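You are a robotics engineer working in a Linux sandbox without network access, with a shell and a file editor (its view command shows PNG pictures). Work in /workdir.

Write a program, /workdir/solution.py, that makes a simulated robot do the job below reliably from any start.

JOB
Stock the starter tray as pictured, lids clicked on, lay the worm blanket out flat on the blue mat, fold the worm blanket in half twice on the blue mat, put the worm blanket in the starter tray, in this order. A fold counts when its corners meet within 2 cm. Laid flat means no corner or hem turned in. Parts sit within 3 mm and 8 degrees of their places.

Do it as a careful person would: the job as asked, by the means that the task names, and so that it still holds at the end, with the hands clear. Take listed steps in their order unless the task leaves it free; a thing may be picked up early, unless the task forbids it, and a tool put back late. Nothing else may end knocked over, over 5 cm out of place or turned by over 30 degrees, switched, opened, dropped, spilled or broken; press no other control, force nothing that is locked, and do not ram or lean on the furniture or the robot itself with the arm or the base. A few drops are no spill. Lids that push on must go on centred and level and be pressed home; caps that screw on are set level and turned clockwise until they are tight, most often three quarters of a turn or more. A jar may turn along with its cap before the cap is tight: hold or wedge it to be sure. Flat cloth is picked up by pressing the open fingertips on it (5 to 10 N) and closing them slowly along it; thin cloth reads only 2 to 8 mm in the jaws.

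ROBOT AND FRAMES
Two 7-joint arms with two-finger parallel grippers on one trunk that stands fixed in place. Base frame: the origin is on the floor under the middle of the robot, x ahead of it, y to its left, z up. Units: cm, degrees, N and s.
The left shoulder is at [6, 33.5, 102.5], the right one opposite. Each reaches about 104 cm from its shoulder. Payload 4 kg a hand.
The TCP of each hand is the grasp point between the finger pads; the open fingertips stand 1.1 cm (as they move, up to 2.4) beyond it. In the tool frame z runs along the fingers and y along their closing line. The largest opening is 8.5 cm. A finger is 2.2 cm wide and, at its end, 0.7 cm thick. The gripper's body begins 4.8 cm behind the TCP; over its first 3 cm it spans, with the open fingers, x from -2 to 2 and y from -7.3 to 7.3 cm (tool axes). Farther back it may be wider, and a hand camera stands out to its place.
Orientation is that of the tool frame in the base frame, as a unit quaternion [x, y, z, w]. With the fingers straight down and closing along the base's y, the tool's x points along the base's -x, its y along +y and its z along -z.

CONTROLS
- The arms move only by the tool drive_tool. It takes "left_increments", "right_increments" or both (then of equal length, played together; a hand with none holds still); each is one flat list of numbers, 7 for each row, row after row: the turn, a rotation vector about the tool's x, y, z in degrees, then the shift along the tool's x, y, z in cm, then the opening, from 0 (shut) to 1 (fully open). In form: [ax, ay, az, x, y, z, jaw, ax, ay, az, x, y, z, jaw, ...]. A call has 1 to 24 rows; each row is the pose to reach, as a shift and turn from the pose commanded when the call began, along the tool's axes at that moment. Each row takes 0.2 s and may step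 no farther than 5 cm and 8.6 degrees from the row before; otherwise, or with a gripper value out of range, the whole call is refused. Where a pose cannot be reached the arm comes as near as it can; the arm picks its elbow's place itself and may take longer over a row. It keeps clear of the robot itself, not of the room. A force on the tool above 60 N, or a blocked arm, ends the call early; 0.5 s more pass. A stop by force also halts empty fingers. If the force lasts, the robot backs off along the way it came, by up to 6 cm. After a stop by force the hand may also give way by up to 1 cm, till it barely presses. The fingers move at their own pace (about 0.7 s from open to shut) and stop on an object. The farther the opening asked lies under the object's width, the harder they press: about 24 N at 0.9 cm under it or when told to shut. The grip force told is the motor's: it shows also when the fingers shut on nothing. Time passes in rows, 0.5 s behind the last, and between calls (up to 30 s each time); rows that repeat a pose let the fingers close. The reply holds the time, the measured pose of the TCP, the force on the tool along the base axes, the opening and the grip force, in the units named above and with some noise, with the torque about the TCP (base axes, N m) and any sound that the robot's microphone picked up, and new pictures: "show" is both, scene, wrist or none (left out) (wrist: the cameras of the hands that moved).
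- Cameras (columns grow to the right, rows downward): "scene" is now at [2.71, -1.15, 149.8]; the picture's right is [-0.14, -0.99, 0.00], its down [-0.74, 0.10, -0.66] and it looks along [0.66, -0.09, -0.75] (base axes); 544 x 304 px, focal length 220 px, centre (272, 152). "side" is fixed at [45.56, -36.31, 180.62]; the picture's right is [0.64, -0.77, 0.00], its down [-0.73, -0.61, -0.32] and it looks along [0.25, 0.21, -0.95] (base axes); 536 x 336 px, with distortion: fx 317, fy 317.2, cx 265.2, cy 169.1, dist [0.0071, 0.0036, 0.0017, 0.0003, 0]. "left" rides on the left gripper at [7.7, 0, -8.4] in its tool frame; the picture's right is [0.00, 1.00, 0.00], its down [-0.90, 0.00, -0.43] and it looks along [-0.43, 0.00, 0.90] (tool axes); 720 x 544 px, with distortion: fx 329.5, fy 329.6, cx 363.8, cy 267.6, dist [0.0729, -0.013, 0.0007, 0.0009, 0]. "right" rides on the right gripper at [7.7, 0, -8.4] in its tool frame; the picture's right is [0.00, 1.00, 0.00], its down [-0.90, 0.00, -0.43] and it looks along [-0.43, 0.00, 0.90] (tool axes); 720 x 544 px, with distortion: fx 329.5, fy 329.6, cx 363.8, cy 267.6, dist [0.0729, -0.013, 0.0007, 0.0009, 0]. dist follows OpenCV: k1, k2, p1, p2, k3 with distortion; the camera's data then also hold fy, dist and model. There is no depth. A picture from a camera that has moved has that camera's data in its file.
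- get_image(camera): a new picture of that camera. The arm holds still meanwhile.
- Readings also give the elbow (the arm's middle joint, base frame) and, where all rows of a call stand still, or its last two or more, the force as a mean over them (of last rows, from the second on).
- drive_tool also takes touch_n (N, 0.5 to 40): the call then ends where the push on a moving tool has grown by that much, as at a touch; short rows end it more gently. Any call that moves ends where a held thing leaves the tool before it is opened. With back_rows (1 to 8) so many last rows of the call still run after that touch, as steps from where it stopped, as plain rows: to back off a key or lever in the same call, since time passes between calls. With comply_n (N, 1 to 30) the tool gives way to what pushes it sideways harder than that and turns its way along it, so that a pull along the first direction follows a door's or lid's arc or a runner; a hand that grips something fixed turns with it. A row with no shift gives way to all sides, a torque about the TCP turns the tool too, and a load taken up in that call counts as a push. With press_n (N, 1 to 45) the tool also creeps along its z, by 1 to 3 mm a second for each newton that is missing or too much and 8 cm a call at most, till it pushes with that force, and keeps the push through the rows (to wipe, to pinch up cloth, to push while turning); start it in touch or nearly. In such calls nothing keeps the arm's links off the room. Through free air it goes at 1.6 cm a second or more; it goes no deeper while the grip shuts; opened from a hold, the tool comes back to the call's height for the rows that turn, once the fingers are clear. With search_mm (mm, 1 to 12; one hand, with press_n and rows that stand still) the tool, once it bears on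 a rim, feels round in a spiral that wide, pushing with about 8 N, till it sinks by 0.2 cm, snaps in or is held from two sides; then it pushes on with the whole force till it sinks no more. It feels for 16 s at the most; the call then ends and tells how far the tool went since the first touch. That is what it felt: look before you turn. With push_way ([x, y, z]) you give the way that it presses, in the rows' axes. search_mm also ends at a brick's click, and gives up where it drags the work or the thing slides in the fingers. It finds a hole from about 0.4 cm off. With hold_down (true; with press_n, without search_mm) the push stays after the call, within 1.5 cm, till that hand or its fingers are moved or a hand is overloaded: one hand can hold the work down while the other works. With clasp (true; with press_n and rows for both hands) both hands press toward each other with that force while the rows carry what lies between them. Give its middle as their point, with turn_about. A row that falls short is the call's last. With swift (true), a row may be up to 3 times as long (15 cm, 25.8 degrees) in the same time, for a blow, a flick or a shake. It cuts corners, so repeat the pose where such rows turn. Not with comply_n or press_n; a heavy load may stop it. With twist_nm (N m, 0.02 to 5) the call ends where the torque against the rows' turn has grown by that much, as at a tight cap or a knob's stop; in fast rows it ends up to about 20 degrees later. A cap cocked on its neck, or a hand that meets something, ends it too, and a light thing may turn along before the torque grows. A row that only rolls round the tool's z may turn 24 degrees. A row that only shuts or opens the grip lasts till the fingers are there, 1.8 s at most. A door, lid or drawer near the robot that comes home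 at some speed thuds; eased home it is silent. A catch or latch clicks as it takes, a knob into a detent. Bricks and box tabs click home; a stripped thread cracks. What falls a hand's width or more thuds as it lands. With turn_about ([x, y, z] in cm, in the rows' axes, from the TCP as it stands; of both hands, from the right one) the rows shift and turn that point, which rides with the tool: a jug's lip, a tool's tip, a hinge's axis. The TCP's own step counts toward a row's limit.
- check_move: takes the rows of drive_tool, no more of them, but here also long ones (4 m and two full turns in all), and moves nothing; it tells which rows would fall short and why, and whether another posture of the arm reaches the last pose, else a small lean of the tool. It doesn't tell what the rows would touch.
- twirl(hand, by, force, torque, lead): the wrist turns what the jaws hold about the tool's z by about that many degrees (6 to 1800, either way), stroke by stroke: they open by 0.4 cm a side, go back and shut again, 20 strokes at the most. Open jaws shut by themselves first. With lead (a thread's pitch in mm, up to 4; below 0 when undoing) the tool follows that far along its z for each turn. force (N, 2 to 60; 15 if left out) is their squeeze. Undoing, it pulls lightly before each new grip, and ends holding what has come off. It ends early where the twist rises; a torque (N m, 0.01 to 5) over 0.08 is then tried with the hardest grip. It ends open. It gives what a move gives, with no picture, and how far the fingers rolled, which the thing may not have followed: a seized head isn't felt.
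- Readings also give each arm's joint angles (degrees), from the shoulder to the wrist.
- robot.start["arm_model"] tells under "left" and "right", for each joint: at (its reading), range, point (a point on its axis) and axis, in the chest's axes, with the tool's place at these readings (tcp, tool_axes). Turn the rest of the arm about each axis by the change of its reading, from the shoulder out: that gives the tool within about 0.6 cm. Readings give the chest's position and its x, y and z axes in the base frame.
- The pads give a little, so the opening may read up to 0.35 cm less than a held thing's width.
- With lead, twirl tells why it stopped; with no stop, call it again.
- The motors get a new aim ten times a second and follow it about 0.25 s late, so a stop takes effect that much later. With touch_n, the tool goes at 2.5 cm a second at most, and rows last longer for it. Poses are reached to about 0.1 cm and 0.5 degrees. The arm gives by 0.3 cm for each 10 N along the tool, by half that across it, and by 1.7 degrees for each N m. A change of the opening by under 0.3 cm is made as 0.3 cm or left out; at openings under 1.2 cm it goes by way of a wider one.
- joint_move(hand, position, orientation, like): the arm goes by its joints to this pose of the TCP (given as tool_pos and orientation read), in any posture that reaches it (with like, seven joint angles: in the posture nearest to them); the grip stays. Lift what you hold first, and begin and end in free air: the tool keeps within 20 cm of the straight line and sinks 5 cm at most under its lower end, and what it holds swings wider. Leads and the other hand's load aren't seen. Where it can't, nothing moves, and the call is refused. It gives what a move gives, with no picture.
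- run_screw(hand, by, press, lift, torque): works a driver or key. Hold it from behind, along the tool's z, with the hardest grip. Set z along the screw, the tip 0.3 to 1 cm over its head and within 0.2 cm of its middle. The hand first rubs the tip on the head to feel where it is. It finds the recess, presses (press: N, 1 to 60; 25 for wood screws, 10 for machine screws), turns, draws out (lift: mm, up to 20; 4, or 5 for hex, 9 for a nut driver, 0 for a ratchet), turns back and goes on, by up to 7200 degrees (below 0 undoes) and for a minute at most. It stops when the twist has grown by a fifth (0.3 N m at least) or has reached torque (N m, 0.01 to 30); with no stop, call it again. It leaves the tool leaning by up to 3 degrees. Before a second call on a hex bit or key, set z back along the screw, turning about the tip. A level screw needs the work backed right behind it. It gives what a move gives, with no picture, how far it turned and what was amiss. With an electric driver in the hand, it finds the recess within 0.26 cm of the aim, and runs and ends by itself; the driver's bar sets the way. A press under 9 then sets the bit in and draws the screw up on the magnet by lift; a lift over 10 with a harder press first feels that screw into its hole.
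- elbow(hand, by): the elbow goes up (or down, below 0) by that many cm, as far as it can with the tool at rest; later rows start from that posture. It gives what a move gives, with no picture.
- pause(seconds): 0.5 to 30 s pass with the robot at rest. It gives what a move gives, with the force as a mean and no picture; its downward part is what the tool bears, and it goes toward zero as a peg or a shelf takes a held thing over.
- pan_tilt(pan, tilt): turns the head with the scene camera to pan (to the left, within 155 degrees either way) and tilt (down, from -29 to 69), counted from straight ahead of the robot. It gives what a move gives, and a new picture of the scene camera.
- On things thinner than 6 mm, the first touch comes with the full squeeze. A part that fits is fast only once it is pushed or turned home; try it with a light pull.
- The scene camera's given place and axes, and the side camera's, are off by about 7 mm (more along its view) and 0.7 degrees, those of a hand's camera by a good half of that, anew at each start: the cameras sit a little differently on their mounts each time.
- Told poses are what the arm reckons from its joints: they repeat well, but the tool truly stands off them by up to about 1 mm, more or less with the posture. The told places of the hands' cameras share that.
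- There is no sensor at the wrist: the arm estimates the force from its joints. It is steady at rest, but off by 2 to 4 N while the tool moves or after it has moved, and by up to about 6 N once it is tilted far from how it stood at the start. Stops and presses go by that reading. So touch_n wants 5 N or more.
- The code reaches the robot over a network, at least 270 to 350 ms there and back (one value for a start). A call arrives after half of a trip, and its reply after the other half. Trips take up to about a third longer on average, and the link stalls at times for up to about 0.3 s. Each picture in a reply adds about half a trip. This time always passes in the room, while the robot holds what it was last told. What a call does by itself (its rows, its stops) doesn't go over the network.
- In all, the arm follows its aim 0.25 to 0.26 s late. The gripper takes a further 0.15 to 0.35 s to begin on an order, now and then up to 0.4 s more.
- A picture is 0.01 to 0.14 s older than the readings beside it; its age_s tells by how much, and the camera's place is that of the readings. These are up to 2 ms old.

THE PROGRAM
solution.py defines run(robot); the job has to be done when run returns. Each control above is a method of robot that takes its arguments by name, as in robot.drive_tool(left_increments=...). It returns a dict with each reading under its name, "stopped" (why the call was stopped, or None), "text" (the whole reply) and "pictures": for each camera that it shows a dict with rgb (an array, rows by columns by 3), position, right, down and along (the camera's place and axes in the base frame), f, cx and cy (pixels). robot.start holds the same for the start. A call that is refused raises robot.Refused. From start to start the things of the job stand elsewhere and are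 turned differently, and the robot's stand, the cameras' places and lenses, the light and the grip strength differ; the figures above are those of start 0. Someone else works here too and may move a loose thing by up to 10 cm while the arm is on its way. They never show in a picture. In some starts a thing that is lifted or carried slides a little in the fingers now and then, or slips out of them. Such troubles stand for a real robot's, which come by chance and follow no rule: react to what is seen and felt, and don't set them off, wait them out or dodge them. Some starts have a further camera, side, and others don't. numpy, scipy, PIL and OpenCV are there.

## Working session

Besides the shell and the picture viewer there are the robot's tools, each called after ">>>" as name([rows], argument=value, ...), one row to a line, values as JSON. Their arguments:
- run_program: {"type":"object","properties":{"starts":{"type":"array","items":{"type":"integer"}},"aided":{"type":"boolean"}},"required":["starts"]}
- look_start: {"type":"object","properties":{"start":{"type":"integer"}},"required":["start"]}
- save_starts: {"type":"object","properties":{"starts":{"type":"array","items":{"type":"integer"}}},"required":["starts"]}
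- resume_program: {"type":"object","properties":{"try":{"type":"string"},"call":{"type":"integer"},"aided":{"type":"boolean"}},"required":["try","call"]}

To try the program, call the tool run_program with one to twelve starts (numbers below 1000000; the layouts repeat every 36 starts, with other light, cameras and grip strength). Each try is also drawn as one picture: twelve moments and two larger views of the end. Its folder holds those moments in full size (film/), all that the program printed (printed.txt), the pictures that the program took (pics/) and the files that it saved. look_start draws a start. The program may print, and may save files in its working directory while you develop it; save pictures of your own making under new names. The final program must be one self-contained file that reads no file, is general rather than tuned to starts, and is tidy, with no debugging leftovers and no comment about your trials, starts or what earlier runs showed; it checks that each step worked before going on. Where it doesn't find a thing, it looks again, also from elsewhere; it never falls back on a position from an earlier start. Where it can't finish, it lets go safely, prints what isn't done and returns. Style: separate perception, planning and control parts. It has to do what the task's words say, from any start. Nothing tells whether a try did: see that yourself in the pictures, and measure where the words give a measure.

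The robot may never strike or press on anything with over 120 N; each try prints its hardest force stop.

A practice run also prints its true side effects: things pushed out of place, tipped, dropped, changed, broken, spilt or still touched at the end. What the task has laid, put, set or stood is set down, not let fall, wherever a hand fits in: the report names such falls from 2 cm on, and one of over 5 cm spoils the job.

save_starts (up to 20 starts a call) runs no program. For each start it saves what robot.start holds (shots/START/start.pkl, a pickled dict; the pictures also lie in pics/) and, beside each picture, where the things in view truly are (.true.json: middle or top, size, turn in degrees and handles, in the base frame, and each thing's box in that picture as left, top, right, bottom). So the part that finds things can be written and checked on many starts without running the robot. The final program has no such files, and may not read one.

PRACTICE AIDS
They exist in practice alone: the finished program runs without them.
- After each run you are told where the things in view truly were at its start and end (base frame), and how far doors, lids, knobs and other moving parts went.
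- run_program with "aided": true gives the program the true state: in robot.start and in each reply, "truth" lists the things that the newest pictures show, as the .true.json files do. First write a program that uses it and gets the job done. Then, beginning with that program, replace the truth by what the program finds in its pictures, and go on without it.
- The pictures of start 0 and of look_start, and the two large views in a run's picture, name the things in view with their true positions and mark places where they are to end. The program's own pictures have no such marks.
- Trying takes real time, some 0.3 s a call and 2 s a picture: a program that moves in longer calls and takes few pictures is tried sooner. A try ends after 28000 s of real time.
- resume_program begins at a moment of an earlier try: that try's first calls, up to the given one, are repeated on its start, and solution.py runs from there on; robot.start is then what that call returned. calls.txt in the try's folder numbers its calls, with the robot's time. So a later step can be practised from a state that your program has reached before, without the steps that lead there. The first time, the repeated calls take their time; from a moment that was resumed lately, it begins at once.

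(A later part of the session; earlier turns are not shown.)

```bash
cd /workdir && for f in exp/f0.py exp/f2b.py exp/f5.py exp/f6.py exp/f7.py exp/c1.py exp/s1.py; do echo "#### $f"; cat $f; done
```

```text
#### exp/f0.py
# fold experiments, resumed from a flat state
def restore(robot):
    a=begin(robot); st=Stocker(a); st.table=74.08; st.rings={c:np.array([x,-42.8,74.43]) for c,x in zip(KIT,(85.7,80.6,75.5,70.4))}; st.filled={c:1 for c in KIT}
    a.mount={'left':np.array([0.55,-0.06,0.51,0.13,-0.52,-0.25]),'right':np.array([0.17,0.04,0.47,-0.02,0.09,0.31])}
    f=X(a,st); f.mat=Mat(np.array([71.53,9.46]),np.array([17.94,21.42]),0.11,74.28); return a,st,f
def named(o):
    c=o.frame(); m=np.mean([q.place for q in c],axis=0)
    return {(int(np.sign(q.place[0]-m[0])),int(np.sign(q.place[1]-m[1]))):q for q in c}
def feat(o,tag=''):
    C=named(o); log('FEAT',tag,'cover %.2f'%o.cover,{k:np.round(q.place,1).tolist() for k,q in C.items()},'flaw',[round(float(q.flaw),1) for q in C.values()])
def tp(hand,toe,yaw,pitch,jaw):
    axes=toe_axes(hand,toe,yaw,pitch)[0]; return toe-axes@[TOE[0],0,tip_length(jaw)],axes,jaw
class X(Folder):
    def pics(s,hands=HANDS):
        for h in hands: s.arms.look(h,True)
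    def see(s,tag):
        s.arms.rest('right'); o=s.survey(); note(s.arms,tag); feat(o,tag); return named(o)
    def grab(s,corners,spec,force=6,shift=1.0):
        """spec: hand -> (bite, side, yaw, pitch, opening)"""
        arms,z=s.arms,s.mat.z; along=unit(corners['left'].place-corners['right'].place)
        into=square(along)*np.sign(square(along)@corners['left'].inward)
        def pose(h,up):
            bite,side,yaw,pitch,op=spec[h]; return tp(h,xyz(corners[h].place+bite*into-SIDE[h]*side*along,z+up),yaw,pitch,op)
        P={h:[pose(h,14),pose(h,5)] for h in HANDS}; log('CAN',arms.can_move(P)); arms.move(P)
        for h in HANDS:
            tip=find_tip(arms.look(h,True),s.mat,corners[h]); log('tip',h,corners[h].place,tip)
            if tip is not None: corners[h]=replace(corners[h],place=tip)
        arms.move({h:[pose(h,2.5),pose(h,0.6)] for h in HANDS},step=1.5); arms.press_down(HANDS,force,3)
        down=unit(sum(arms.axes(h).T@-UP for h in HANDS))
        s.shift={h:shift*(spec[h][4]/2-0.3)*abs(arms.axes(h)[:2,1]@along) for h in HANDS}
        arms.move({h:[(arms.tcp(h)-xyz(SIDE[h]*s.shift[h]*along,0),None,0)] for h in HANDS},least_rows=8,hold=1,press_n=force,push_way=down.tolist())
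        arms.rise(HANDS,0.7,hold=3); note(arms,'pinched'); log('toes',{h:(arms.toe(h),round(arms.yaw(h))) for h in HANDS}); s.pics()
        s.inset={h:spec[h][1]+s.shift[h] for h in HANDS}
    def over(s,lows,back,ends,height,apex):
        arms,z=s.arms,s.mat.z; along=unit(lows['left'].place-lows['right'].place); s.along=along
        T={h:arms.toe(h) for h in HANDS}; span=dist(T['left'][:2],T['right'][:2]); extra=(dist(lows['left'].place,lows['right'].place)-span-sum(s.inset.values()))/2
        fw=unit(sum(lows[h].place-T[h][:2] for h in HANDS)); fw=square(along)*np.sign(square(along)@fw); s.fw=fw
        G={h:xyz(lows[h].place-back[h]*fw-SIDE[h]*(s.inset[h]+extra)*along,z+height) for h in HANDS}
        L=np.mean([dist(T[h],G[h]) for h in HANDS]); Y={h:(arms.yaw(h),np.degrees(np.arccos(-arms.axes(h)[2,2]))) for h in HANDS}
        def pose(h,t):
            up=min(1.0*t*L,apex,0.7*(1-t)*L); k=ramp(t,0.15,0.8)
            return toe_pose(h,T[h]+t*(G[h]-T[h])+up*UP,Y[h][0]+k*(ends[h][0]-Y[h][0]),round(Y[h][1]+k*(ends[h][1]-Y[h][1])))
        P={h:[pose(h,t) for t in np.linspace(0,1,int(L/2)+1)[1:]] for h in HANDS}
        log('CAN',arms.can_move(P)); arms.move(P,hold=1); note(arms,'over'); log('toes',{h:(arms.toe(h),round(arms.yaw(h))) for h in HANDS},'low',{h:lows[h].place for h in HANDS}); s.pics()
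    def free(s,jaw=3.0,out=1.0,on=0.0):
        arms=s.arms
        arms.move({h:[(arms.tcp(h)+xyz(SIDE[h]*out*s.shift[h]*s.along+on*s.fw,0),None,jaw)] for h in HANDS},least_rows=6,hold=1); note(arms,'opened')
        arms.rise(HANDS,6,step=1.5); note(arms,'released'); s.pics()
    def wipe(s,corners,yaws,depth=2.8,drag=1.2,up=1.4,force=3):
        arms,z=s.arms,s.mat.z; hs=list(corners)
        P={h:[toe_pose(h,xyz(corners[h].place+depth*corners[h].inward,z+u),yaws[h],20,0) for u in (8,3,up)] for h in hs}
        log('CAN',arms.can_move(P)); arms.move(P,step=2.5); arms.press_down(hs,force+1,4); note(arms,'pressed')
        down=unit(sum(arms.axes(h).T@-UP for h in hs))
        arms.move({h:[(arms.tcp(h)-xyz(drag*corners[h].inward,0),None,None)] for h in hs},step=0.4,press_n=force,push_way=down.tolist())
        arms.rise(hs,8,step=2.5); note(arms,'wiped'); s.pics(hs)
    def carry(s):
        arms=s.arms; middle,along,inward=tray_frame(s.stocker.rings); centre=middle+17.3*inward
        held,yaws=s.held_bar(); floor=s.stocker.table+TRAY_FLOOR
        bar=lambda ahead,up:Bar(xyz(centre+ahead*along,floor+up),heading(inward),held.span)
        lifting=[held,replace(held,middle=held.middle+[8,-2,11]),replace(held,middle=held.middle+[9,-6,18]),bar(8,18)]
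        laying=[lifting[-1],bar(8,11),bar(-2,3),bar(-4.5,1.0)]
        log('CAN',arms.can_move(bar_paths(lifting+laying[1:],yaws)))
        arms.move(bar_paths(lifting,yaws),step=3.2,hold=2); note(arms,'hanging'); s.pics(); arms.move(bar_paths(laying,yaws),step=2.4); note(arms,'in tray')
        s.along=inward; s.fw=-along; s.free(3.5,0.5); arms.rise(HANDS,6)
        arms.rest('left'); s.stocker.view_from((70,-27,100),0,15,8.5); note(arms,'END')
#### exp/f2b.py
class Y(X):
    def nip(s,toes,spec,force=6,edge=None):
        """spec: hand -> (yaw, pitch, opening)"""
        arms,z=s.arms,s.mat.z; along=unit(toes['left']-toes['right'])
        def pose(h,up): return tp(h,xyz(toes[h],z+up),*spec[h])
        P={h:[pose(h,14),pose(h,3)] for h in HANDS}; log('CAN',arms.can_move(P)); arms.move(P)
        if edge is not None:
            v=arms.look('left',True); ts=np.arange(-2.5,2.5,0.02); es=[]
            for o in (-1.2,-0.6,0,0.6,1.2):
                pl=(toes['left']+o*square(along))+ts[:,None,None]*along+np.arange(-.1,.11,.05)[None,:,None]*square(along)
                m=blanket_chart(v,s.mat,pl,z+0.1)[:,2]; es.append(ts[np.argmin(m)])
            log('NOTE edge',es); toes['left']=toes['left']+(np.median(es)-edge)*along
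        arms.move({h:[pose(h,0.6)] for h in HANDS},step=1.2); arms.press_down(HANDS,force,4)
        down=unit(sum(arms.axes(h).T@-UP for h in HANDS))
        arms.move({h:[(arms.tcp(h)+xyz(SIDE[h]*0.15*along,0),None,0)] for h in HANDS},least_rows=8,hold=1,press_n=force,push_way=down.tolist())
        arms.rise(HANDS,0.9,hold=3); note(arms,'pinched'); log('toes',toes,{h:(arms.toe(h),round(arms.yaw(h)),arms.width(h)) for h in HANDS}); s.pics()
    def drape(s,end,back,drop,z,angle=None,height=0.9,via=None,run=5,clear=2.5):
        """end: middle of the bar at last; back: the way the cloth trails"""
        arms=s.arms; held,yaws=s.held_bar(); angle=held.angle if angle is None else angle
        bar=lambda d,up:Bar(xyz(end+d*back,z+up),angle,held.span+0.2)
        top=replace(held,middle=xyz(held.middle,s.mat.z+drop+2.5),span=held.span+0.2)
        lifting=[held,top]+(via or [])+[bar(drop+run,drop+clear)]
        laying=[lifting[-1],bar(drop+run,drop+0.9),bar(drop+run-6,drop-2.2),bar(3,2.2),bar(0,height)]
        log('CAN',arms.can_move(bar_paths(lifting+laying[1:],yaws)))
        arms.move(bar_paths(lifting,yaws),step=2.5,hold=5); note(arms,'hanging'); log('toes',{h:(arms.toe(h),round(arms.yaw(h)),arms.width(h)) for h in HANDS}); s.pics()
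        arms.move(bar_paths(laying,yaws),step=1.8); note(arms,'laid')
        arms.move({h:[(arms.tcp(h)-xyz(1.2*back,0),None,3.6)] for h in HANDS},least_rows=5,hold=1); note(arms,'opened')
        arms.rise(HANDS,10,step=2.5); note(arms,'released'); s.pics()
    def first(s,offset=0):
        C=s.see('start'); P={k:c.place for k,c in C.items()}
        far,near=(P[1,1]+P[1,-1])/2+[0,offset],(P[-1,1]+P[-1,-1])/2+[0,offset]; d=unit(far-near); y=heading(d)
        s.nip({'left':far-2.0*d,'right':near+1.0*d},{'left':(y,28,4.0),'right':(y,5,4.0)})
        s.drape(np.array([68.5,-2.0]),np.array([0,1.0]),16.3,s.mat.z,angle=0)
        return s.see('fold1')
    def pack(s,C,sign):
        a,st=s.arms,s.stocker
        s.grab({'left':C[-1,1],'right':C[-1,-1]},{'left':(0.5,0.5,-45,0,6.2),'right':(0.5,0.5,45,0,6.2)},force=6,shift=0.5)
        middle,along,inward=tray_frame(st.rings)
        s.drape(middle+17.0*inward-7*along,along,12.5,st.table+TRAY_FLOOR,angle=90,height=1.2,run=1.5,clear=4.5,via=[Bar(np.array([70,-6,91.]),90,s.held_bar()[0].span)])
        a.rise(HANDS,4); a.rest('left'); st.view_from((70,-27,100),0,15,8.5); note(a,'END')
#### exp/f5.py
def rolled(hand,toe,yaw,pitch,jaw,roll):
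    p,axes,_=tp(hand,toe,yaw,pitch,jaw); axes=turn(xyz(way(yaw),0),-SIDE[hand]*roll)@axes
    return toe-axes@[TOE[0],0,tip_length(jaw)],axes,jaw
class Z(Y):
    def first(s,offset=0):
        C=s.see('start'); P={k:c.place for k,c in C.items()}
        far,near=(P[1,1]+P[1,-1])/2+[0,offset],(P[-1,1]+P[-1,-1])/2+[0,offset]; d=unit(far-near); y=heading(d)
        s.arms.go('left',(72,14,102),hand_axes(0,28),4)
        s.nip({'left':far-2.0*d,'right':near+1.3*d},{'left':(y,28,4.0),'right':(y,22,4.0)})
        s.drape(np.array([67.8,-2.5]),np.array([0,1.0]),16.3,s.mat.z,angle=0)
        return s.see('fold1')
    def sides(s,edges,bite=2.0,op=3.8,roll=3,force=6):
        arms,z=s.arms,s.mat.z; along=unit(edges['left']-edges['right']); fw=-square(along); y=heading(fw)
        def pose(h,up): return rolled(h,xyz(edges[h]-1.05*fw+SIDE[h]*(op/2-bite)*along,z+up),y,0,op,roll)
        P={h:[pose(h,14),pose(h,4)] for h in HANDS}; log('CAN',arms.can_move(P)); arms.move(P)
        for h in HANDS:
            v=arms.look(h,True); ts=np.arange(-2.5,2.5,0.02)
            pl=edges[h]+SIDE[h]*ts[:,None,None]*along+np.arange(0,2.5,.1)[None,:,None]*fw
            e=np.median(ts[np.argmin(blanket_chart(v,s.mat,pl,z+0.3),axis=0)]); log('NOTE edge',h,e); edges[h]=edges[h]+SIDE[h]*e*along
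        arms.move({h:[pose(h,0.7)] for h in HANDS},step=1.2); arms.press_down(HANDS,force,4)
        down=unit(sum(arms.axes(h).T@-UP for h in HANDS))
        arms.move({h:[(arms.tcp(h)-xyz(SIDE[h]*(op/2-0.35)*along,0),None,0)] for h in HANDS},least_rows=8,hold=1,press_n=force,push_way=down.tolist())
        arms.rise(HANDS,0.9,hold=3); note(arms,'pinched'); log('toes',edges,{h:(arms.toe(h),round(arms.yaw(h)),arms.width(h)) for h in HANDS}); s.pics()
    def lay(s,end,back,drop,z,height=1.2,run=4,clear=2.5):
        arms=s.arms; held,_=s.held_bar(); A={h:(arms.axes(h)) for h in HANDS}
        bar=lambda d,up:Bar(xyz(end+d*back,z+up),held.angle,held.span+0.2)
        def paths(bars): return {h:[(b.toe(h)-A[h]@TOE,A[h],None) for b in bars] for h in HANDS}
        top=replace(held,middle=xyz(held.middle,s.mat.z+drop+clear),span=held.span+0.2)
        lifting=[top,bar(drop+run,drop+clear)]; laying=[bar(drop+run,drop+0.9),bar(drop+run-5,drop-1.8),bar(2.5,2.4),bar(0,height)]
        log('CAN',arms.can_move(paths(lifting+laying)))
        arms.move(paths(lifting[:1]),step=2.0,hold=3); note(arms,'lifted'); s.pics()
        arms.move(paths(lifting[1:]),step=2.0,hold=4); note(arms,'hanging')
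        arms.move(paths(laying),step=1.5); note(arms,'laid'); s.pics()
        arms.move({h:[(arms.tcp(h)+xyz(SIDE[h]*1.4*way(held.angle),0),None,3.6)] for h in HANDS},least_rows=5,hold=1); note(arms,'opened')
        arms.rise(HANDS,10,step=2.5); note(arms,'released'); s.pics()
    def pack(s,C):
        a,st=s.arms,s.stocker
        s.grab({'left':C[-1,1],'right':C[-1,-1]},{'left':(0.9,0.9,-45,0,7.4),'right':(0.5,0.5,45,0,6.2)},force=6,shift=0.5)
        middle,along,inward=tray_frame(st.rings)
        s.drape(middle+17.0*inward-6.5*along,along,12.0,st.table+TRAY_FLOOR,angle=90,height=1.0,run=1.5,clear=4.5,via=[Bar(np.array([70,-6,91.]),90,s.held_bar()[0].span)])
        a.rise(HANDS,4); a.rest('left'); st.view_from((70,-27,100),0,15,8.5); note(a,'END')
def main(robot):
    a,st,f=restore(robot); f.__class__=Z; a.rise(HANDS,10); a.rest('right'); a.look('right')
    C=f.first(0.4); P={k:c.place for k,c in C.items()}
    f.sides({'left':(P[1,1]+P[-1,1])/2,'right':(P[1,-1]+P[-1,-1])/2})
    f.lay(np.array([70.5,f.held_bar()[0].middle[1]]),np.array([-1.0,0]),11.8,f.mat.z)
    f.pack(f.see('fold2'))
#### exp/f6.py
class W(Z):
    def edge_at(s,h,p,out,reach=2.5):
        v=s.arms.look(h,True); ts=np.arange(-reach,reach,0.02)
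        pl=p+ts[:,None,None]*out+np.arange(-1,1.01,.1)[None,:,None]*square(out)
        e=np.median(ts[np.argmin(blanket_chart(v,s.mat,pl,s.mat.z+0.3),axis=0)]); log('NOTE edge',h,e); return p+e*out
    def second(s,edges,push=2.0,toe=0.7,force=6,pitch=28):
        arms,z=s.arms,s.mat.z; along=unit(edges['left']-edges['right']); out={h:SIDE[h]*along for h in HANDS}
        def pose(h,deep,up,op=3.8): return tp(h,xyz(edges[h]-deep*out[h],z+up),heading(-out[h]),pitch,op)
        P={h:[pose(h,1.3,14,5),pose(h,1.3,4,5)] for h in HANDS}; log('CAN',arms.can_move(P)); arms.move(P)
        for h in HANDS: edges[h]=s.edge_at(h,edges[h],out[h])
        arms.move({'left':[pose('left',1.3,0.7,5)]},step=1.2); arms.press_down(['left'],5,4)
        down=arms.axes('left').T@-UP
        arms.move({'left':[(arms.tcp('left')-xyz(push*along,0),None,None)]},step=0.35,press_n=4,push_way=down.tolist()); note(arms,'pushed'); s.pics(['left'])
        arms.move({'left':[(arms.tcp('left')+1.5*UP,None,None),pose('left',-0.5,3.5)]},step=1.2,hold=2); s.pics(['left'])
        arms.move({'left':[pose('left',toe,0.6)],'right':[pose('right',1.3,0.9)]},step=1.2); arms.press_down(HANDS,force,4)
        down=unit(sum(arms.axes(h).T@-UP for h in HANDS))
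        arms.move({h:[(arms.tcp(h)+xyz(0.15*out[h],0),None,0)] for h in HANDS},least_rows=8,hold=1,press_n=force,push_way=down.tolist())
        arms.rise(HANDS,0.9,hold=3); note(arms,'pinched'); log('toes',edges,{h:(arms.toe(h),round(arms.yaw(h)),arms.width(h)) for h in HANDS}); s.pics()
    def lay(s,end,back,drop,z,height=0.9,run=7,clear=2.5):
        arms=s.arms; held,_=s.held_bar(); A={h:(arms.axes(h)) for h in HANDS}
        bar=lambda d,up:Bar(xyz(end+d*back,z+up),held.angle,held.span+0.2)
        def paths(bars): return {h:[(b.toe(h)-A[h]@TOE,A[h],None) for b in bars] for h in HANDS}
        top=replace(held,middle=xyz(held.middle,s.mat.z+drop+clear),span=held.span+0.2)
        lifting=[top,bar(drop+run+2,drop+clear)]; laying=[bar(drop+run+2,drop+0.9),bar(drop+run-1,drop-0.5),bar(drop-3,drop-2.5),bar(2.5,2.2),bar(0,height)]
        log('CAN',arms.can_move(paths(lifting+laying)))
        arms.move(paths(lifting[:1]),step=2.0,hold=3); note(arms,'lifted'); s.pics()
        arms.move(paths(lifting[1:]),step=2.0,hold=4); note(arms,'hanging')
        arms.move(paths(laying[:3]),step=1.5); note(arms,'swept')
        arms.move(paths(laying[3:]),step=1.5); note(arms,'laid'); s.pics()
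        arms.move({h:[(arms.tcp(h)-xyz(1.2*back,0),None,3.6)] for h in HANDS},least_rows=5,hold=1); note(arms,'opened')
        arms.rise(HANDS,10,step=2.5); note(arms,'released')
def main(robot):
    a,st,f=restore(robot); f.__class__=W; a.rise(HANDS,10); a.rest('right'); a.look('right')
    C=f.first(0.4); P={k:c.place for k,c in C.items()}
    f.second({'left':(P[1,1]+P[-1,1])/2+[0.3,0],'right':(P[1,-1]+P[-1,-1])/2+[0.3,0]})
    f.lay(np.array([72.5,f.held_bar()[0].middle[1]]),np.array([-1.0,0]),11.4,f.mat.z)
    f.pack(f.see('fold2'))
#### exp/f7.py
def ridge_axes(hand,toe,yaw,pitch,roll=0):
    """closing line square to yaw; roll>0 points the fingers away from the robot"""
    ridge=xyz(way(yaw),0); sign=np.sign(np.cross(ridge,-UP)[:2]@(toe[:2]-SHOULDER[hand][:2]))
    best=None
    for r in range(roll,61):
        for p in range(pitch,56,2):
            A=turn(ridge,sign*r)@hand_axes(yaw,p); c=np.hypot(r-roll,1.3*(p-pitch))+50*max(stretch(hand,toe-A@TOE,A)-EASY_REACH,0)
            if best is None or c<best[0]: best=(c,A)
        if best[0]<r-roll: break
    return best[1]
def rp(hand,toe,yaw,pitch,jaw,roll=0):
    A=ridge_axes(hand,toe,yaw,pitch,roll); return toe-A@[TOE[0],0,tip_length(jaw or 0)],A,jaw
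class V(W):
    def second(s,edges,push=3.2,toe=0.5,force=6,pitch=28):
        arms,z=s.arms,s.mat.z; along=unit(edges['left']-edges['right']); out={h:SIDE[h]*along for h in HANDS}
        def pose(h,deep,up,op=3.8): return rp(h,xyz(edges[h]-deep*out[h],z+up),heading(-out[h]),pitch,op)
        P={h:[pose(h,1.3,14,5),pose(h,1.3,4,5)] for h in HANDS}; log('CAN',arms.can_move(P)); arms.move(P)
        for h in HANDS: edges[h]=s.edge_at(h,edges[h],out[h])
        arms.move({'left':[pose('left',1.3,0.7,5)]},step=1.2); arms.press_down(['left'],5,4)
        down=arms.axes('left').T@-UP
        arms.move({'left':[(arms.tcp('left')-xyz(push*along,0),None,None)]},step=0.4,hold=3,press_n=4,push_way=down.tolist()); note(arms,'pushed'); s.pics(['left'])
        arms.move({'left':[(arms.tcp('left')+2.5*UP,None,None),pose('left',-0.5,3.5)]},step=1.2,hold=2); edges['left']=s.edge_at('left',edges['left'],out['left'])
        arms.move({'left':[pose('left',toe,0.6)],'right':[pose('right',1.3,0.9)]},step=1.2); arms.press_down(HANDS,force,4); s.pics(['left'])
        down=unit(sum(arms.axes(h).T@-UP for h in HANDS))
        arms.move({h:[(arms.tcp(h)+xyz(0.15*out[h],0),None,0)] for h in HANDS},least_rows=8,hold=1,press_n=force,push_way=down.tolist())
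        arms.rise(HANDS,4.5,step=1.5,hold=1); note(arms,'pinched'); log('toes',edges,{h:(arms.toe(h),round(arms.yaw(h)),arms.width(h)) for h in HANDS}); s.pics()
    def lay(s,end,angle,drop,z,height=0.9,run=7,clear=2.5,pitches=(28,28),via=[]):
        arms=s.arms; held,_=s.held_bar(); back=-square(way(angle)); PT=dict(zip(HANDS,pitches))
        bar=lambda d,up:Bar(xyz(end+d*back,z+up),angle,held.span+0.2)
        def paths(bars): return {h:[rp(h,b.toe(h),b.angle+(180 if h=='left' else 0),PT[h],None) for b in bars] for h in HANDS}
        top=replace(held,middle=xyz(held.middle[:2]+(4*back if via else 0),s.mat.z+drop+clear),span=held.span+0.2)
        lifting=[top]+via+[bar(drop+run+2,drop+clear)]; laying=[bar(drop+run+2,drop+0.9),bar(drop+run-1,drop-0.5),bar(min(drop-3,drop+run-5),drop-2.5),bar(2.5,2.2),bar(0,height)]
        log('CAN',arms.can_move(paths(lifting+laying)))
        arms.move(paths(lifting[:1]),step=2.0,hold=3); note(arms,'lifted')
        arms.move(paths(lifting[1:]),step=2.0,hold=4); note(arms,'hanging'); s.pics()
        arms.move(paths(laying[:3]),step=1.5); note(arms,'swept')
        arms.move(paths(laying[3:]),step=1.5); note(arms,'laid'); s.pics()
        arms.move({h:[(arms.tcp(h)-xyz(1.2*back,0),None,3.6)] for h in HANDS},least_rows=5,hold=1); note(arms,'opened')
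        arms.rise(HANDS,10,step=2.5); note(arms,'released')
    def pack(s,C,bite=2.0,op=4.2,roll=9,force=6):
        arms,z,st=s.arms,s.mat.z,s.stocker; ends={'left':C[-1,1].place,'right':C[-1,-1].place}
        along=unit(ends['left']-ends['right']); fw=-square(along); edges={h:ends[h]-SIDE[h]*1.8*along for h in HANDS}
        def pose(h,up): return rp(h,xyz(edges[h]-(op/2-bite)*fw,z+up),heading(-SIDE[h]*along),26,op,roll)
        P={h:[pose(h,14),pose(h,4)] for h in HANDS}; log('CAN',arms.can_move(P)); arms.move(P)
        for h in HANDS: edges[h]=s.edge_at(h,edges[h]-SIDE[h]*1.2*along,-fw)+SIDE[h]*1.2*along
        arms.move({h:[pose(h,1.0)] for h in HANDS},step=1.2); arms.press_down(HANDS,force,4); log('toes',{h:arms.toe(h) for h in HANDS}); s.pics()
        down=unit(sum(arms.axes(h).T@-UP for h in HANDS))
        arms.move({h:[(arms.tcp(h)+xyz((op/2-0.4)*fw,0),None,0)] for h in HANDS},least_rows=8,hold=1,press_n=force,push_way=down.tolist())
        arms.rise(HANDS,0.9,hold=3); note(arms,'pinched'); log('toes',edges,{h:(arms.toe(h),round(arms.yaw(h)),arms.width(h)) for h in HANDS}); s.pics()
        middle,along,inward=tray_frame(st.rings); span=s.held_bar()[0].span
        s.lay(middle+18.3*inward-4.6*along,heading(inward),11.2,st.table+TRAY_FLOOR,height=1.0,run=0.5,clear=4.8,pitches=(28,20),via=[Bar(np.array([74,-10,90.5]),90,span+0.2)])
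        arms.rise(HANDS,4); arms.rest('left'); st.view_from((70,-27,100),0,15,8.5); note(arms,'END')
def main(robot):
    a,st,f=restore(robot); f.__class__=V; a.rise(HANDS,10); a.rest('right'); a.look('right')
    C=f.first(0.4); P={k:c.place for k,c in C.items()}
    f.second({'left':(P[1,1]+P[-1,1])/2,'right':(P[1,-1]+P[-1,-1])/2})
    f.lay(np.array([60,f.held_bar()[0].middle[1]]),90,11.4,f.mat.z)
    f.pack(f.see('fold2'))
#### exp/c1.py
def feat(o,tag=''):
    c=o.frame(); log('FEAT',tag,'cover %.2f'%o.cover,'sides',np.round([dist(c[i].place,c[(i+1)%4].place) for i in range(4)],1).tolist(),'flaw',[round(q.flaw,1) for q in c],'bulge',[round(o.bulge(c[i],c[(i+1)%4]),1) for i in range(4)],'at',[np.round(q.place,1).tolist() for q in c])
    s=sorted(dist(c[i].place,c[(i+1)%4].place) for i in range(4))
    return s
def named(o):
    c=o.frame(); m=np.mean([q.place for q in c],axis=0)
    return {(int(np.sign(q.place[0]-m[0])),int(np.sign(q.place[1]-m[1]))):q for q in c}
class X(Folder):
    def survey(s,*a,**k):
        o=Folder.survey(s,*a,**k); note(s.arms,'survey'); return o
    def spread(s,hem,body):
        arms=s.arms; log('SPREAD',hem,body,s.rel)
        held,yaws=s.held_bar(); s.swing(*plan_spreading(s.mat,held,hem,body),yaws); note(arms,'drawn')
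        bar=s.held_bar()[0]; s.last={h:arms.toe(h)[:2] for h in HANDS}
        if s.rel=='press':
            arms.press_down(HANDS,4,3); arms.press_down(HANDS,4,6,jaw=4.4,hold=1); arms.rise(HANDS,9,step=3)
        elif s.rel=='pull':
            out={h:xyz(unit(SIDE[h]*way(bar.angle)-body*square(way(bar.angle))),0) for h in HANDS}
            arms.grip(HANDS,1.4,hold=2); arms.move({h:[(arms.tcp(h)+3*out[h]-0.2*UP,None,None),(arms.tcp(h)+3*out[h]+9*UP,None,4.4)] for h in HANDS},step=1.0)
        else: s.let_go(HANDS)
        note(arms,'released')
    def smooth(s,corners,how,z=0):
        arms=s.arms; P={h:plan_pinch(h,c,s.mat.z) for h,c in corners.items()}; z=s.mat.z+z
        def at(h,deep,up,jaw=0):
            p=P[h]; mid=xyz(p.corner.place+deep*p.corner.inward,z+up); t=toe_pose(h,mid,p.yaw,15,jaw); return t
        if how=='brush':
            arms.move({h:[at(h,5.5,6),at(h,5.5,2.5),at(h,4.5,0.5)] for h in P},step=2.5); arms.move({h:[at(h,-2,0.5)] for h in P},step=1.2)
        else:
            d={'pat':1.8,'spread':2.5,'wipe':2.6}[how]
            arms.move({h:[at(h,d,7),at(h,d,2.5),at(h,d,0.8)] for h in P},step=2.5); arms.press_down(P,4,4)
            if how=='spread': arms.press_down(P,4,6,jaw=4.0,hold=1)
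            if how=='wipe':
                down=unit(sum(arms.axes(h).T@-UP for h in P))
                arms.move({h:[(arms.tcp(h)-xyz(2.0*P[h].corner.inward,0),None,None)] for h in P},step=0.4,press_n=3,push_way=down.tolist())
        arms.rise(P,8,step=2.5); note(arms,'after '+how)
    def fold(s,o,tops,bottoms,share,layers):
        arms=s.arms; C=named(o); z=s.mat.z
        P={h:plan_pinch(h,C[tops[h]],z,*((1.5,4.4) if layers==1 else (1.9,5.6))) for h in HANDS}
        log('FOLD',layers,share,{h:(round(p.yaw),round(p.strain)) for h,p in P.items()})
        arms.can_move(s.approach(P)); s.take(P); note(arms,'pinched')
        low={h:C[bottoms[h]] for h in HANDS}
        goals={h:xyz(low[h].place+0.8*low[h].inward,z+0.6+0.5*layers) for h in HANDS}
        for sh in (share,share/2,0):
            turns={h:sh*wrap(heading(low[h].inward)-heading(P[h].corner.inward)) for h in HANDS}
            path=plan_fold({h:arms.toe(h) for h in HANDS},{h:arms.yaw(h) for h in HANDS},goals,turns)
            if arms.can_move({h:p[2::3]+p[-1:] for h,p in path.items()}): break
        arms.move(path,hold=1); note(arms,'over'); log('toes',{h:(arms.toe(h),round(arms.yaw(h))) for h in HANDS},'low',{h:low[h].place for h in HANDS})
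        for h in HANDS: arms.look(h,True)
        arms.grip(HANDS,4.4,least_rows=3,hold=1); arms.rise(HANDS,6,step=2); note(arms,'released')
        for h in HANDS: arms.look(h,True)
        s.smooth(low,'brush',0.3*layers)
        for h in HANDS: arms.look(h,True)
        s.smooth(low,'pat',0.3*layers)
        arms.rest('right'); o=s.survey(); feat(o,'folded'); return o
    def pack(s,o):
        arms=s.arms; C=named(o); z=s.mat.z
        middle,along,inward=tray_frame(s.stocker.rings); centre=middle+17.3*inward
        s.take({'left':plan_pinch('left',C[-1,1],z,2.3,6.5),'right':plan_pinch('right',C[-1,-1],z,2.3,6.5)}); note(arms,'pinched')
        held,yaws=s.held_bar(); floor=s.stocker.table+TRAY_FLOOR
        bar=lambda ahead,up:Bar(xyz(centre+ahead*along,floor+up),heading(inward),held.span+0.3)
        lifting=[held,replace(held,middle=held.middle+[8,-2,11]),replace(held,middle=held.middle+[9,-6,18]),bar(8,18)]
        s.swing(lifting,[lifting[-1],bar(8,11),bar(-2,3),bar(-5,1.0)],yaws); note(arms,'in tray')
        arms.grip(HANDS,4.0,least_rows=3,hold=1); arms.rise(HANDS,12,step=2.5); note(arms,'released')
        arms.rest('left'); s.stocker.view_from((70,-27,100),0,15,8.5); arms.rest('right'); note(arms,'END')
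def main(robot):
    a=begin(robot); k=which(robot)
    for h in HANDS: a.unwind(h)
    st=Stocker(a)
    try: st.stock()
    except Trouble as e: log('GAVE UP',e)
    log('STOCKED',st.filled,a.mount,'table',st.table)
    f=X(a,st); f.rel=('plain','press','pull')[k%3]; f.find_mat(); log('MAT',f.mat,a.mount)
    for it in range(7):
        try:
            a.rest('right'); o=f.survey(); s=feat(o,'it%d'%it)
            if s[0]>SHORT-1.8 and s[2]>LONG-2.3 and o.cover>0.9 and it>0 and abs(named(o)[1,1].place[1]-named(o)[1,-1].place[1])>32: break
            f.improve(o)
        except Trouble as e: log('TROUBLE',e); f.back_off()
    else: return log('NOT FLAT')
    c=o.frame(); f.smooth({h:min(c,key=lambda q:dist(q.place,f.last[h])) for h in HANDS},('spread','wipe')[k%2])
    a.rest('right'); o=f.survey(); feat(o,'smoothed')
    share=(0,0.5,1)[k//4]
    o=f.fold(o,{'left':(1,-1),'right':(-1,-1)},{'left':(1,1),'right':(-1,1)},share,1)
    o=f.fold(o,{'left':(1,1),'right':(1,-1)},{'left':(-1,1),'right':(-1,-1)},share,2)
    st.follow_tray(); f.pack(o)
#### exp/s1.py
def main(robot):
    a=begin(robot)
    for h in HANDS: a.unwind(h)
    st=Stocker(a)
    try: st.stock()
    except Trouble as e: log('GAVE UP',e)
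    log('mount',a.mount,'table',st.table)
    a.rest('right')
```

```bash
cd /workdir && for f in dev/build.sh dev/trace.py dev/mock.py dev/load.py dev/data.py tools/show.py tools/cl.py tools/tr.py tools/fl.py tools/sp.py; do echo "#### $f"; cat $f; done; ls runs | tr '\n' ' '
```

```text
#### dev/build.sh
#!/bin/bash
# dev build: all source parts except the final run(), the trace, and an experiment
cd /workdir; cat $(ls src/*.py | grep -v 90_) dev/trace.py "$@" > solution.py; python -c "import ast;ast.parse(open('solution.py').read())"
#### dev/trace.py

# ---------------- DEV TRACE
import builtins,sys,pickle,time as _time
np.set_printoptions(precision=2,suppress=True,linewidth=220)
_L=open('log.txt','w')
def log(*a): builtins.print(*a,file=_L,flush=True)
print=log
def _who():
    f=sys._getframe(2); o=[]
    while f and len(o)<3:
        n=f.f_code.co_name
        if n not in('_drive','move','go','look','<lambda>','attempt','rise','view_from','press_down','grip','call','<dictcomp>','<listcomp>'): o.append(f'{n}:{f.f_lineno}' if not o else n)
        if n=='run': break
        f=f.f_back
    return '<'.join(o)
def truth(rep,name='worm blanket'):
    for t in rep.get('truth',[]):
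        if t['name']==name: return t
class Trace:
    def __init__(s,r): s.r=r; s.start=r.start; s.Refused=r.Refused; s.n=0; s.t0=_time.time(); s.last=r.start; s.arms=None; s.truth=r.start
    def __getattr__(s,name):
        def call(**kw):
            s.n+=1; rep=getattr(s.r,name)(**kw); who=_who()
            if name=='check_move':
                log(f'{s.n} CHECK {who}',rep['text'][:200].replace('\n',' / ')); return rep
            if rep.get('truth'): s.truth=rep
            b=truth(rep); bs=''
            if b and (b['own_corners'],b['lies_open'])!=s.__dict__.get('b'): s.b=(b['own_corners'],b['lies_open']); bs=f" | B {b['own_corners']} open {b['lies_open']} top {b['top_z']}"
            if name=='get_image':
                log(f'{s.n} PIC {who} {kw["camera"]}'+bs)
                pickle.dump(dict(who=who,cam=kw['camera'],truth=rep.get('truth'),mount=s.arms and s.arms.mount),open('meta%03d.pkl'%s.n,'wb'))
                return rep
            s.last=rep; hs=[h for h in HANDS if h+'_increments' in kw or kw.get('hand')==h]
            o=' '.join(f"{h[0]}{np.array(rep[h+'_tool_pos'])} F{np.round(rep[h+'_wrist_force']).astype(int)} w{rep[h+'_gripper_width']} g{rep[h+'_grip_force']:.0f}" for h in hs)
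            opt={k:v for k,v in kw.items() if k in('touch_n','press_n','search_mm','swift')}
            extra=[l for l in rep['text'].split('\n') if not l.startswith(('t:','left_','right_','chest','head','stopped','left joints','right joints'))]
            log(f"{s.n} t{rep['t']:.0f}/{_time.time()-s.t0:.0f} {who} {opt or ''} {o}",('STOP '+rep['stopped'][:110].split(';')[0]) if rep['stopped'] else '',('TEXT '+' / '.join(extra)[:260]) if extra else '',bs)
            if name=='drive_tool' and not rep['stopped'] and 'press_n' not in kw:
                for h in hs:
                    R=Rotation.from_quat(s.prev[h+'_orientation']).as_matrix() if 'prev' in s.__dict__ else None
                    if R is not None:
                        e=dist(np.array(s.prev[h+'_tool_pos'])+R@kw[h+'_increments'][-4:-1],rep[h+'_tool_pos'])
                        if e>0.7: log('   SHORT',h,round(e,1),rep[h+'_joint angles'])
            s.prev=rep
            return rep
        return call
def which(robot):
    K=[(52.85,12.69),(44.82,10.34),(51.49,17.3),(43.72,14.29),(43.27,15.67),(53.64,8.77),(44.62,11.04),(50.53,20.01),(53.75,8.04),(45.02,9.46),(43.84,13.92),(52.65,13.62)]
    return int(np.argmin(np.linalg.norm(np.array(K)-robot.start['left_tool_pos'][:2],axis=1)))
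def note(arms,tag):
    b=truth(arms.robot.truth)
    if not b: return log('TRUE',tag,'none')
    c=np.array(b['own_corners']); e=[dist(c[i],c[j]) for i,j in((0,1),(1,2),(2,3),(3,0),(0,2),(1,3))]
    log('TRUE',tag,b['own_corners'],'open',b['lies_open'],'top',b['top_z'],'dist',np.round(e,1).tolist())
    return c
def begin(robot):
    t=Trace(robot); a=Arms(t); t.arms=a; return a

def run(robot):
    import traceback
    try: main(robot)
    except Exception: log(traceback.format_exc()); builtins.print('CRASH',traceback.format_exc().strip().split('\n')[-1])
#### dev/mock.py
# kinematic stand-in that draws a scripted blanket; only to catch slips in the code
import sys,os,pickle,numpy as np,cv2
from scipy.spatial.transform import Rotation as Rot
os.makedirs('/tmp/mock',exist_ok=True); os.chdir('/tmp/mock')
G={}; exec(compile(open('/workdir/solution.py').read(),'solution.py','exec'),G)
SH={'heap':[(60,0),(63,-3),(70,2),(74,10),(68,18),(61,14)],'strip':[(60,-13),(65,5),(60,27),(54,8)],'tri':[(56,-15),(75,0),(68,6),(74,14),(56,26)],
 'skew':[(55,-10),(81,-10),(80,26),(62,25),(55,15)],'flat':[(54.7,-9),(80.9,-9),(80.9,27.3),(54.7,27.3)],'f1':[(54.7,9),(80.9,9),(80.9,27.3),(54.7,27.3)],'f2':[(54.7,9),(68,9),(68,27.3),(54.7,27.3)]}
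class R:
    class Refused(Exception): pass
    def __init__(s,seq):
        s.p={'left':np.array([52.85,12.69,100.75]),'right':np.array([44.,-31,104])}; s.R={h:Rot.from_quat([0,1,0,0]).as_matrix() for h in s.p}; s.j={h:8.5 for h in s.p}; s.t=0; s.seq=list(seq); s.cur=seq[0]; s.start=s.rep(); s.worst=0
    def rep(s):
        d=dict(t=s.t,stopped=None,text='t: 0')
        for h in s.p: d.update({h+'_tool_pos':np.round(s.p[h],2).tolist(),h+'_orientation':Rot.from_matrix(s.R[h]).as_quat().tolist(),h+'_wrist_force':[0,0,0],h+'_gripper_width':round(max(s.j[h],0.3),2),h+'_grip_force':0,h+'_joint angles':[0]*7})
        return d
    def joint_move(s,hand,position,orientation,like=None): s.p[hand]=np.array(position,float); s.R[hand]=Rot.from_quat(orientation).as_matrix(); return s.rep()
    def check_move(s,**k): return dict(text='every row is in reach')
    def pause(s,seconds): return s.rep()
    def drive_tool(s,**k):
        for h in s.p:
            if h+'_increments' in k:
                a=np.array(k[h+'_increments']).reshape(-1,7); assert 1<=len(a)<=24; b=np.vstack([np.zeros(7),a])
                assert np.linalg.norm(np.diff(b[:,3:6],axis=0),axis=1).max()<=5.0
                r=Rot.from_rotvec(b[:,:3],degrees=True); assert np.degrees((r[:-1].inv()*r[1:]).magnitude()).max()<=8.6
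                for row in a:
                    w=np.linalg.norm(s.p[h]+s.R[h]@row[3:6]-31*(s.R[h]@Rot.from_rotvec(row[:3],degrees=True).as_matrix())[:,2]-G['SHOULDER'][h])
                    if w>71.5: G['log']('   FAR',h,round(w,1),s.p[h]+s.R[h]@row[3:6])
                s.p[h]=s.p[h]+s.R[h]@a[-1,3:6]; s.R[h]=s.R[h]@r[-1].as_matrix(); s.j[h]=a[-1,6]*8.5
        s.t+=len(a)*0.2+1; return s.rep()
    def get_image(s,camera):
        if camera=='scene': return s.rep()
        h=camera; R=s.R[h]; d=dict(position=s.p[h]+R@[7.7,0,-8.4],right=R@[0,1,0],down=R@[-.9028,0,-.43],along=R@[-.43,0,.9028],f=329.5,cx=363.8,cy=267.6)
        f=sys._getframe()
        while f and f.f_code.co_name not in('survey',): f=f.f_back
        if f and s.seq: s.cur=s.seq.pop(0)
        u,v=np.meshgrid(np.arange(720),np.arange(544)); ray=d['along']+((u-363.8)/329.5)[...,None]*d['right']+((v-267.6)/329.5)[...,None]*d['down']
        P=d['position']+ray*((74.2-d['position'][2])/np.minimum(ray[...,2],-.01))[...,None]
        T=np.full((1200,1400,3),200,np.uint8); g=lambda q:np.round((np.array(q,float)[:,::-1]-[-60,10])*10).astype(np.int32)
        cv2.fillPoly(T,[g([(53.5,-12),(89.5,-12),(89.5,31),(53.5,31)])],(50,90,160)); cv2.fillPoly(T,[g(SH[s.cur])],(170,125,80))
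        d['rgb']=cv2.remap(T,((P[...,1]+60)*10).astype(np.float32),((P[...,0]-10)*10).astype(np.float32),1); r=s.rep(); r['pictures']={h:d}; return r
def stock(s): s.rings={c:np.array([x,-42.8,74.35]) for c,x in zip(G['KIT'],(85.7,80.6,75.5,70.4))}; s.filled={c:2 for c in s.rings}
G['Stocker'].stock=stock; G['Stocker'].follow_tray=lambda s:None
G['run'](R(sys.argv[1].split(',')))
#### dev/load.py
import sys,glob,time
sys.path[:0]=['/workdir/tools','/workdir/dev']
from data import *; from mont import mont
for _f in sorted(glob.glob('/workdir/src/*.py')): exec(compile(open(_f).read(),_f,'exec'))
np.set_printoptions(precision=2,suppress=True,linewidth=200)
NAMES={'green feed jar':(JAR,'green'),'blue grit jar':(JAR,'blue'),'red lime jar':(JAR,'red'),'worm tea bottle':(BOTTLE,'yellow'),'green jar lid':(LID,'green'),'blue jar lid':(LID,'blue'),'red jar lid':(LID,'red'),'yellow bottle cap':(CAP,'yellow')}
#### dev/data.py
import json,glob,pickle,os,cv2,numpy as np
def picture(f):
    d=json.load(open(f[:-4]+'.json')); d['rgb']=cv2.imread(f)[:,:,::-1].copy(); return d
def shots(r):
    r=glob.glob(f'/workdir/runs/{r}')[0] if not r.startswith('/') else r
    fs=sorted(f for f in glob.glob(r+'/pics/*.png') if not os.path.basename(f).startswith('000_'))
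    mf=sorted(glob.glob(r+'/meta*.pkl'),key=lambda f:int(f.split('meta')[-1][:-4])); ms=[]
    for f,g in zip(fs,mf):
        m=pickle.load(open(g,'rb')); m['n']=int(g.split('meta')[-1][:-4]); m['file']=f
        m['T']={t['name']:t for t in (m['truth'] or [])}; ms.append(m)
    return ms
def run9(s,run='009'):
    r=f'/workdir/runs/{run}_start{s}'
    fs=sorted(f for f in glob.glob(r+'/pics/*.png') if not os.path.basename(f).startswith('000_'))
    ms=[pickle.load(open(f,'rb')) for f in sorted(glob.glob(r+'/meta*.pkl'))]
    names=[]; n=None
    for l in open(r+'/log.txt'):
        if l.startswith('====='): n=l[6:].split(' [')[0]
        if l.startswith('PIC'): names.append(n)
    for f,m,n in zip(fs,ms,names): m['file']=f; m['name']=n; m['T']={t['name']:t for t in m['truth'] if 'centre' in t}
    return ms
#### tools/show.py
# show.py run start pattern first count cols scale [crop] -> v/a.png ; marks true blanket corners
exec(open('/workdir/dev/load.py').read())
import re
def marked(m,crop=None):
    d=picture(m['file']); v=View(d,(m['mount'] or {}).get(m['cam'])); im=d['rgb'][:,:,::-1].copy()
    im=np.clip(im.astype(float)*min(2.0,200/np.percentile(im,95)),0,255).astype(np.uint8)
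    b=m['T'].get('worm blanket')
    if b:
        for i,c in enumerate(b['own_corners']):
            u=v.project(np.array(c)).astype(int); cv2.circle(im,tuple(u),3,(0,0,255),-1); cv2.putText(im,str(i),tuple(u+[4,-4]),0,0.6,(0,255,0),2)
    return im if crop is None else im[crop[2]:crop[3],crop[0]:crop[1]]
def pick(run,s,pat): return [m for m in shots(f'{run}_start{s}') if re.search(pat,m['who']+' '+m['cam'])]
if __name__=='__main__':
    run,ss,pat,sl,cols,scale=sys.argv[1:7]; crop=[int(x) for x in sys.argv[7].split(',')] if len(sys.argv)>7 else None
    ims=[];lab=[]
    for s in ss.split(','):
        ms=pick(run,s,pat); ms=eval(f'ms[{sl}]') if ':' in sl else [ms[int(i)] for i in sl.split(',') if -len(ms)<=int(i)<len(ms)]
        for m in ms: ims.append(marked(m,crop)); lab.append(f"s{s} #{m['n']} {m['cam'][0]} {m['who'].split('<')[0]}")
    cv2.imwrite('v/a.png',mont(ims,int(cols),float(scale),lab))
#### tools/cl.py
import sys,re,glob
run=sys.argv[1]; pat=sys.argv[3] if len(sys.argv)>3 else 'SPREAD|TROUBLE|FOLD|NOT FLAT|TRUE (survey|after|over|released|END|in tray)|FEAT|toes'
for s in sys.argv[2].split(','):
    print('==',s)
    for l in open(f'/workdir/runs/{run}_start{s}/log.txt'):
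        if re.match(pat,l):
            l=l.replace('np.float64','').replace('array','').replace("'",'')
            l=re.sub(r'\((-?[\d.]+)\)',r'\1',l); l=l.replace(', ',' ').replace('] [','|').replace('[[','[').replace(']]',']').replace('TRUE ','')
            if l.startswith('FEAT'): l=l.split(' at ')[0]+'\n'
            print(' ',l[:190],end='' if l.endswith('\n') and len(l)<=190 else '\n')
#### tools/tr.py
import sys,re
run,ss,pat,n=sys.argv[1],sys.argv[2],sys.argv[3],int(sys.argv[4])
def short(l):
    l=re.sub(r' t\d+/\d+','',l.rstrip()); l=re.sub(r' \| B.*','',l) if len(sys.argv)<6 else l; l=re.sub(r'\s+',' ',l); l=l.replace('[ ','[').replace(' ]',']').replace("'",'')
    l=re.sub(r'^(\d+ \w+):\d+<(\w+)<?\S*',r'\1<\2',l); return l[:210 if len(sys.argv)<6 else 300]
for s in ss.split(','):
    L=[l for l in open(f'/workdir/runs/{run}_start{s}/log.txt') if ' PIC ' not in l]
    for i,l in enumerate(L):
        if re.search(pat,l):
            print('==',s); [print('  ',short(x)) for x in L[max(0,i-n):i+1]]
#### tools/fl.py
import sys,re
for l in open(f'/workdir/runs/{sys.argv[1]}/log.txt'):
    if re.match('TRUE|toes|FEAT|CAN False|tip|Trace|   SHORT|NOTE',l) or (len(sys.argv)>2 and re.search(sys.argv[2],l)) or 'STOP' in l:
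        l=l.replace('np.float64','').replace('array','').replace("'",''); l=re.sub(r' \| B.*','',l)
        l=re.sub(r'\s+',' ',l); l=l.replace(', ',' ').replace('] [','|').replace('[[','[').replace(']]',']').replace('TRUE ','').replace('(','').replace(')','').replace('[ ','[').replace(' ]',']')
        print(l[:200])
#### tools/sp.py
# sp.py RUN_startS indices cols scale [crop] -> v/a.png: the pictures a resumed try took itself, true corners marked
exec(open('/workdir/dev/load.py').read())
import os
r='/workdir/runs/'+sys.argv[1]; mf=sorted(glob.glob(r+'/meta*.pkl'),key=lambda f:int(f.split('meta')[-1][:-4]))
fs=sorted(f for f in glob.glob(r+'/pics/*.png') if not os.path.basename(f).startswith('000_'))[-len(mf):]
idx=eval(f'list(range(len(mf)))[{sys.argv[2]}]') if ':' in sys.argv[2] else [int(i) for i in sys.argv[2].split(',')]
crop=[int(x) for x in sys.argv[5].split(',')] if len(sys.argv)>5 else None
ims=[];lab=[]
for i in idx:
    m=pickle.load(open(mf[i],'rb')); d=picture(fs[i]); v=View(d,m['mount'].get(m['cam'])); im=d['rgb'][:,:,::-1].copy()
    im=np.clip(im.astype(float)*min(1.6,230/np.percentile(im,95)),0,255).astype(np.uint8)
    for t in m['truth'] or []:
        if t['name']=='worm blanket':
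            for j,c in enumerate(t['own_corners']):
                u=v.project(np.array(c)).astype(int); cv2.circle(im,tuple(u),3,(0,0,255),-1); cv2.putText(im,str(j),tuple(u+[4,-4]),0,0.6,(0,255,0),2)
    ims.append(im if crop is None else im[crop[2]:crop[3],crop[0]:crop[1]]); lab.append(f"{i} {m['cam'][0]} {'<'.join(w.split(':')[0] for w in m['who'].split('<')[:2])}")
cv2.imwrite('v/a.png',mont(ims,int(sys.argv[3]),float(sys.argv[4]),lab))
003_start0 004_start0 005_start0 005_start1 005_start2 005_start3 006_start0 006_start1 006_start2 006_start3 006_start4 006_start5 007_start0 007_start1 007_start2 007_start3 007_start5 007_start6 007_start8 007_start9 008_start0 008_start1 008_start2 008_start3 008_start5 008_start6 008_start8 008_start9 009_start0 009_start1 009_start10 009_start11 009_start2 009_start3 009_start4 009_start5 009_start6 009_start7 009_start8 009_start9 011_start12 011_start13 012_start12 013_start13 014_start0 014_start1 014_start10 014_start11 014_start2 014_start3 014_start4 014_start5 014_start6 014_start7 014_start8 014_start9 015_start0 016_start0 017_start0 018_start0 019_start0 020_start0 021_start0 022_start0 023_start0 
```

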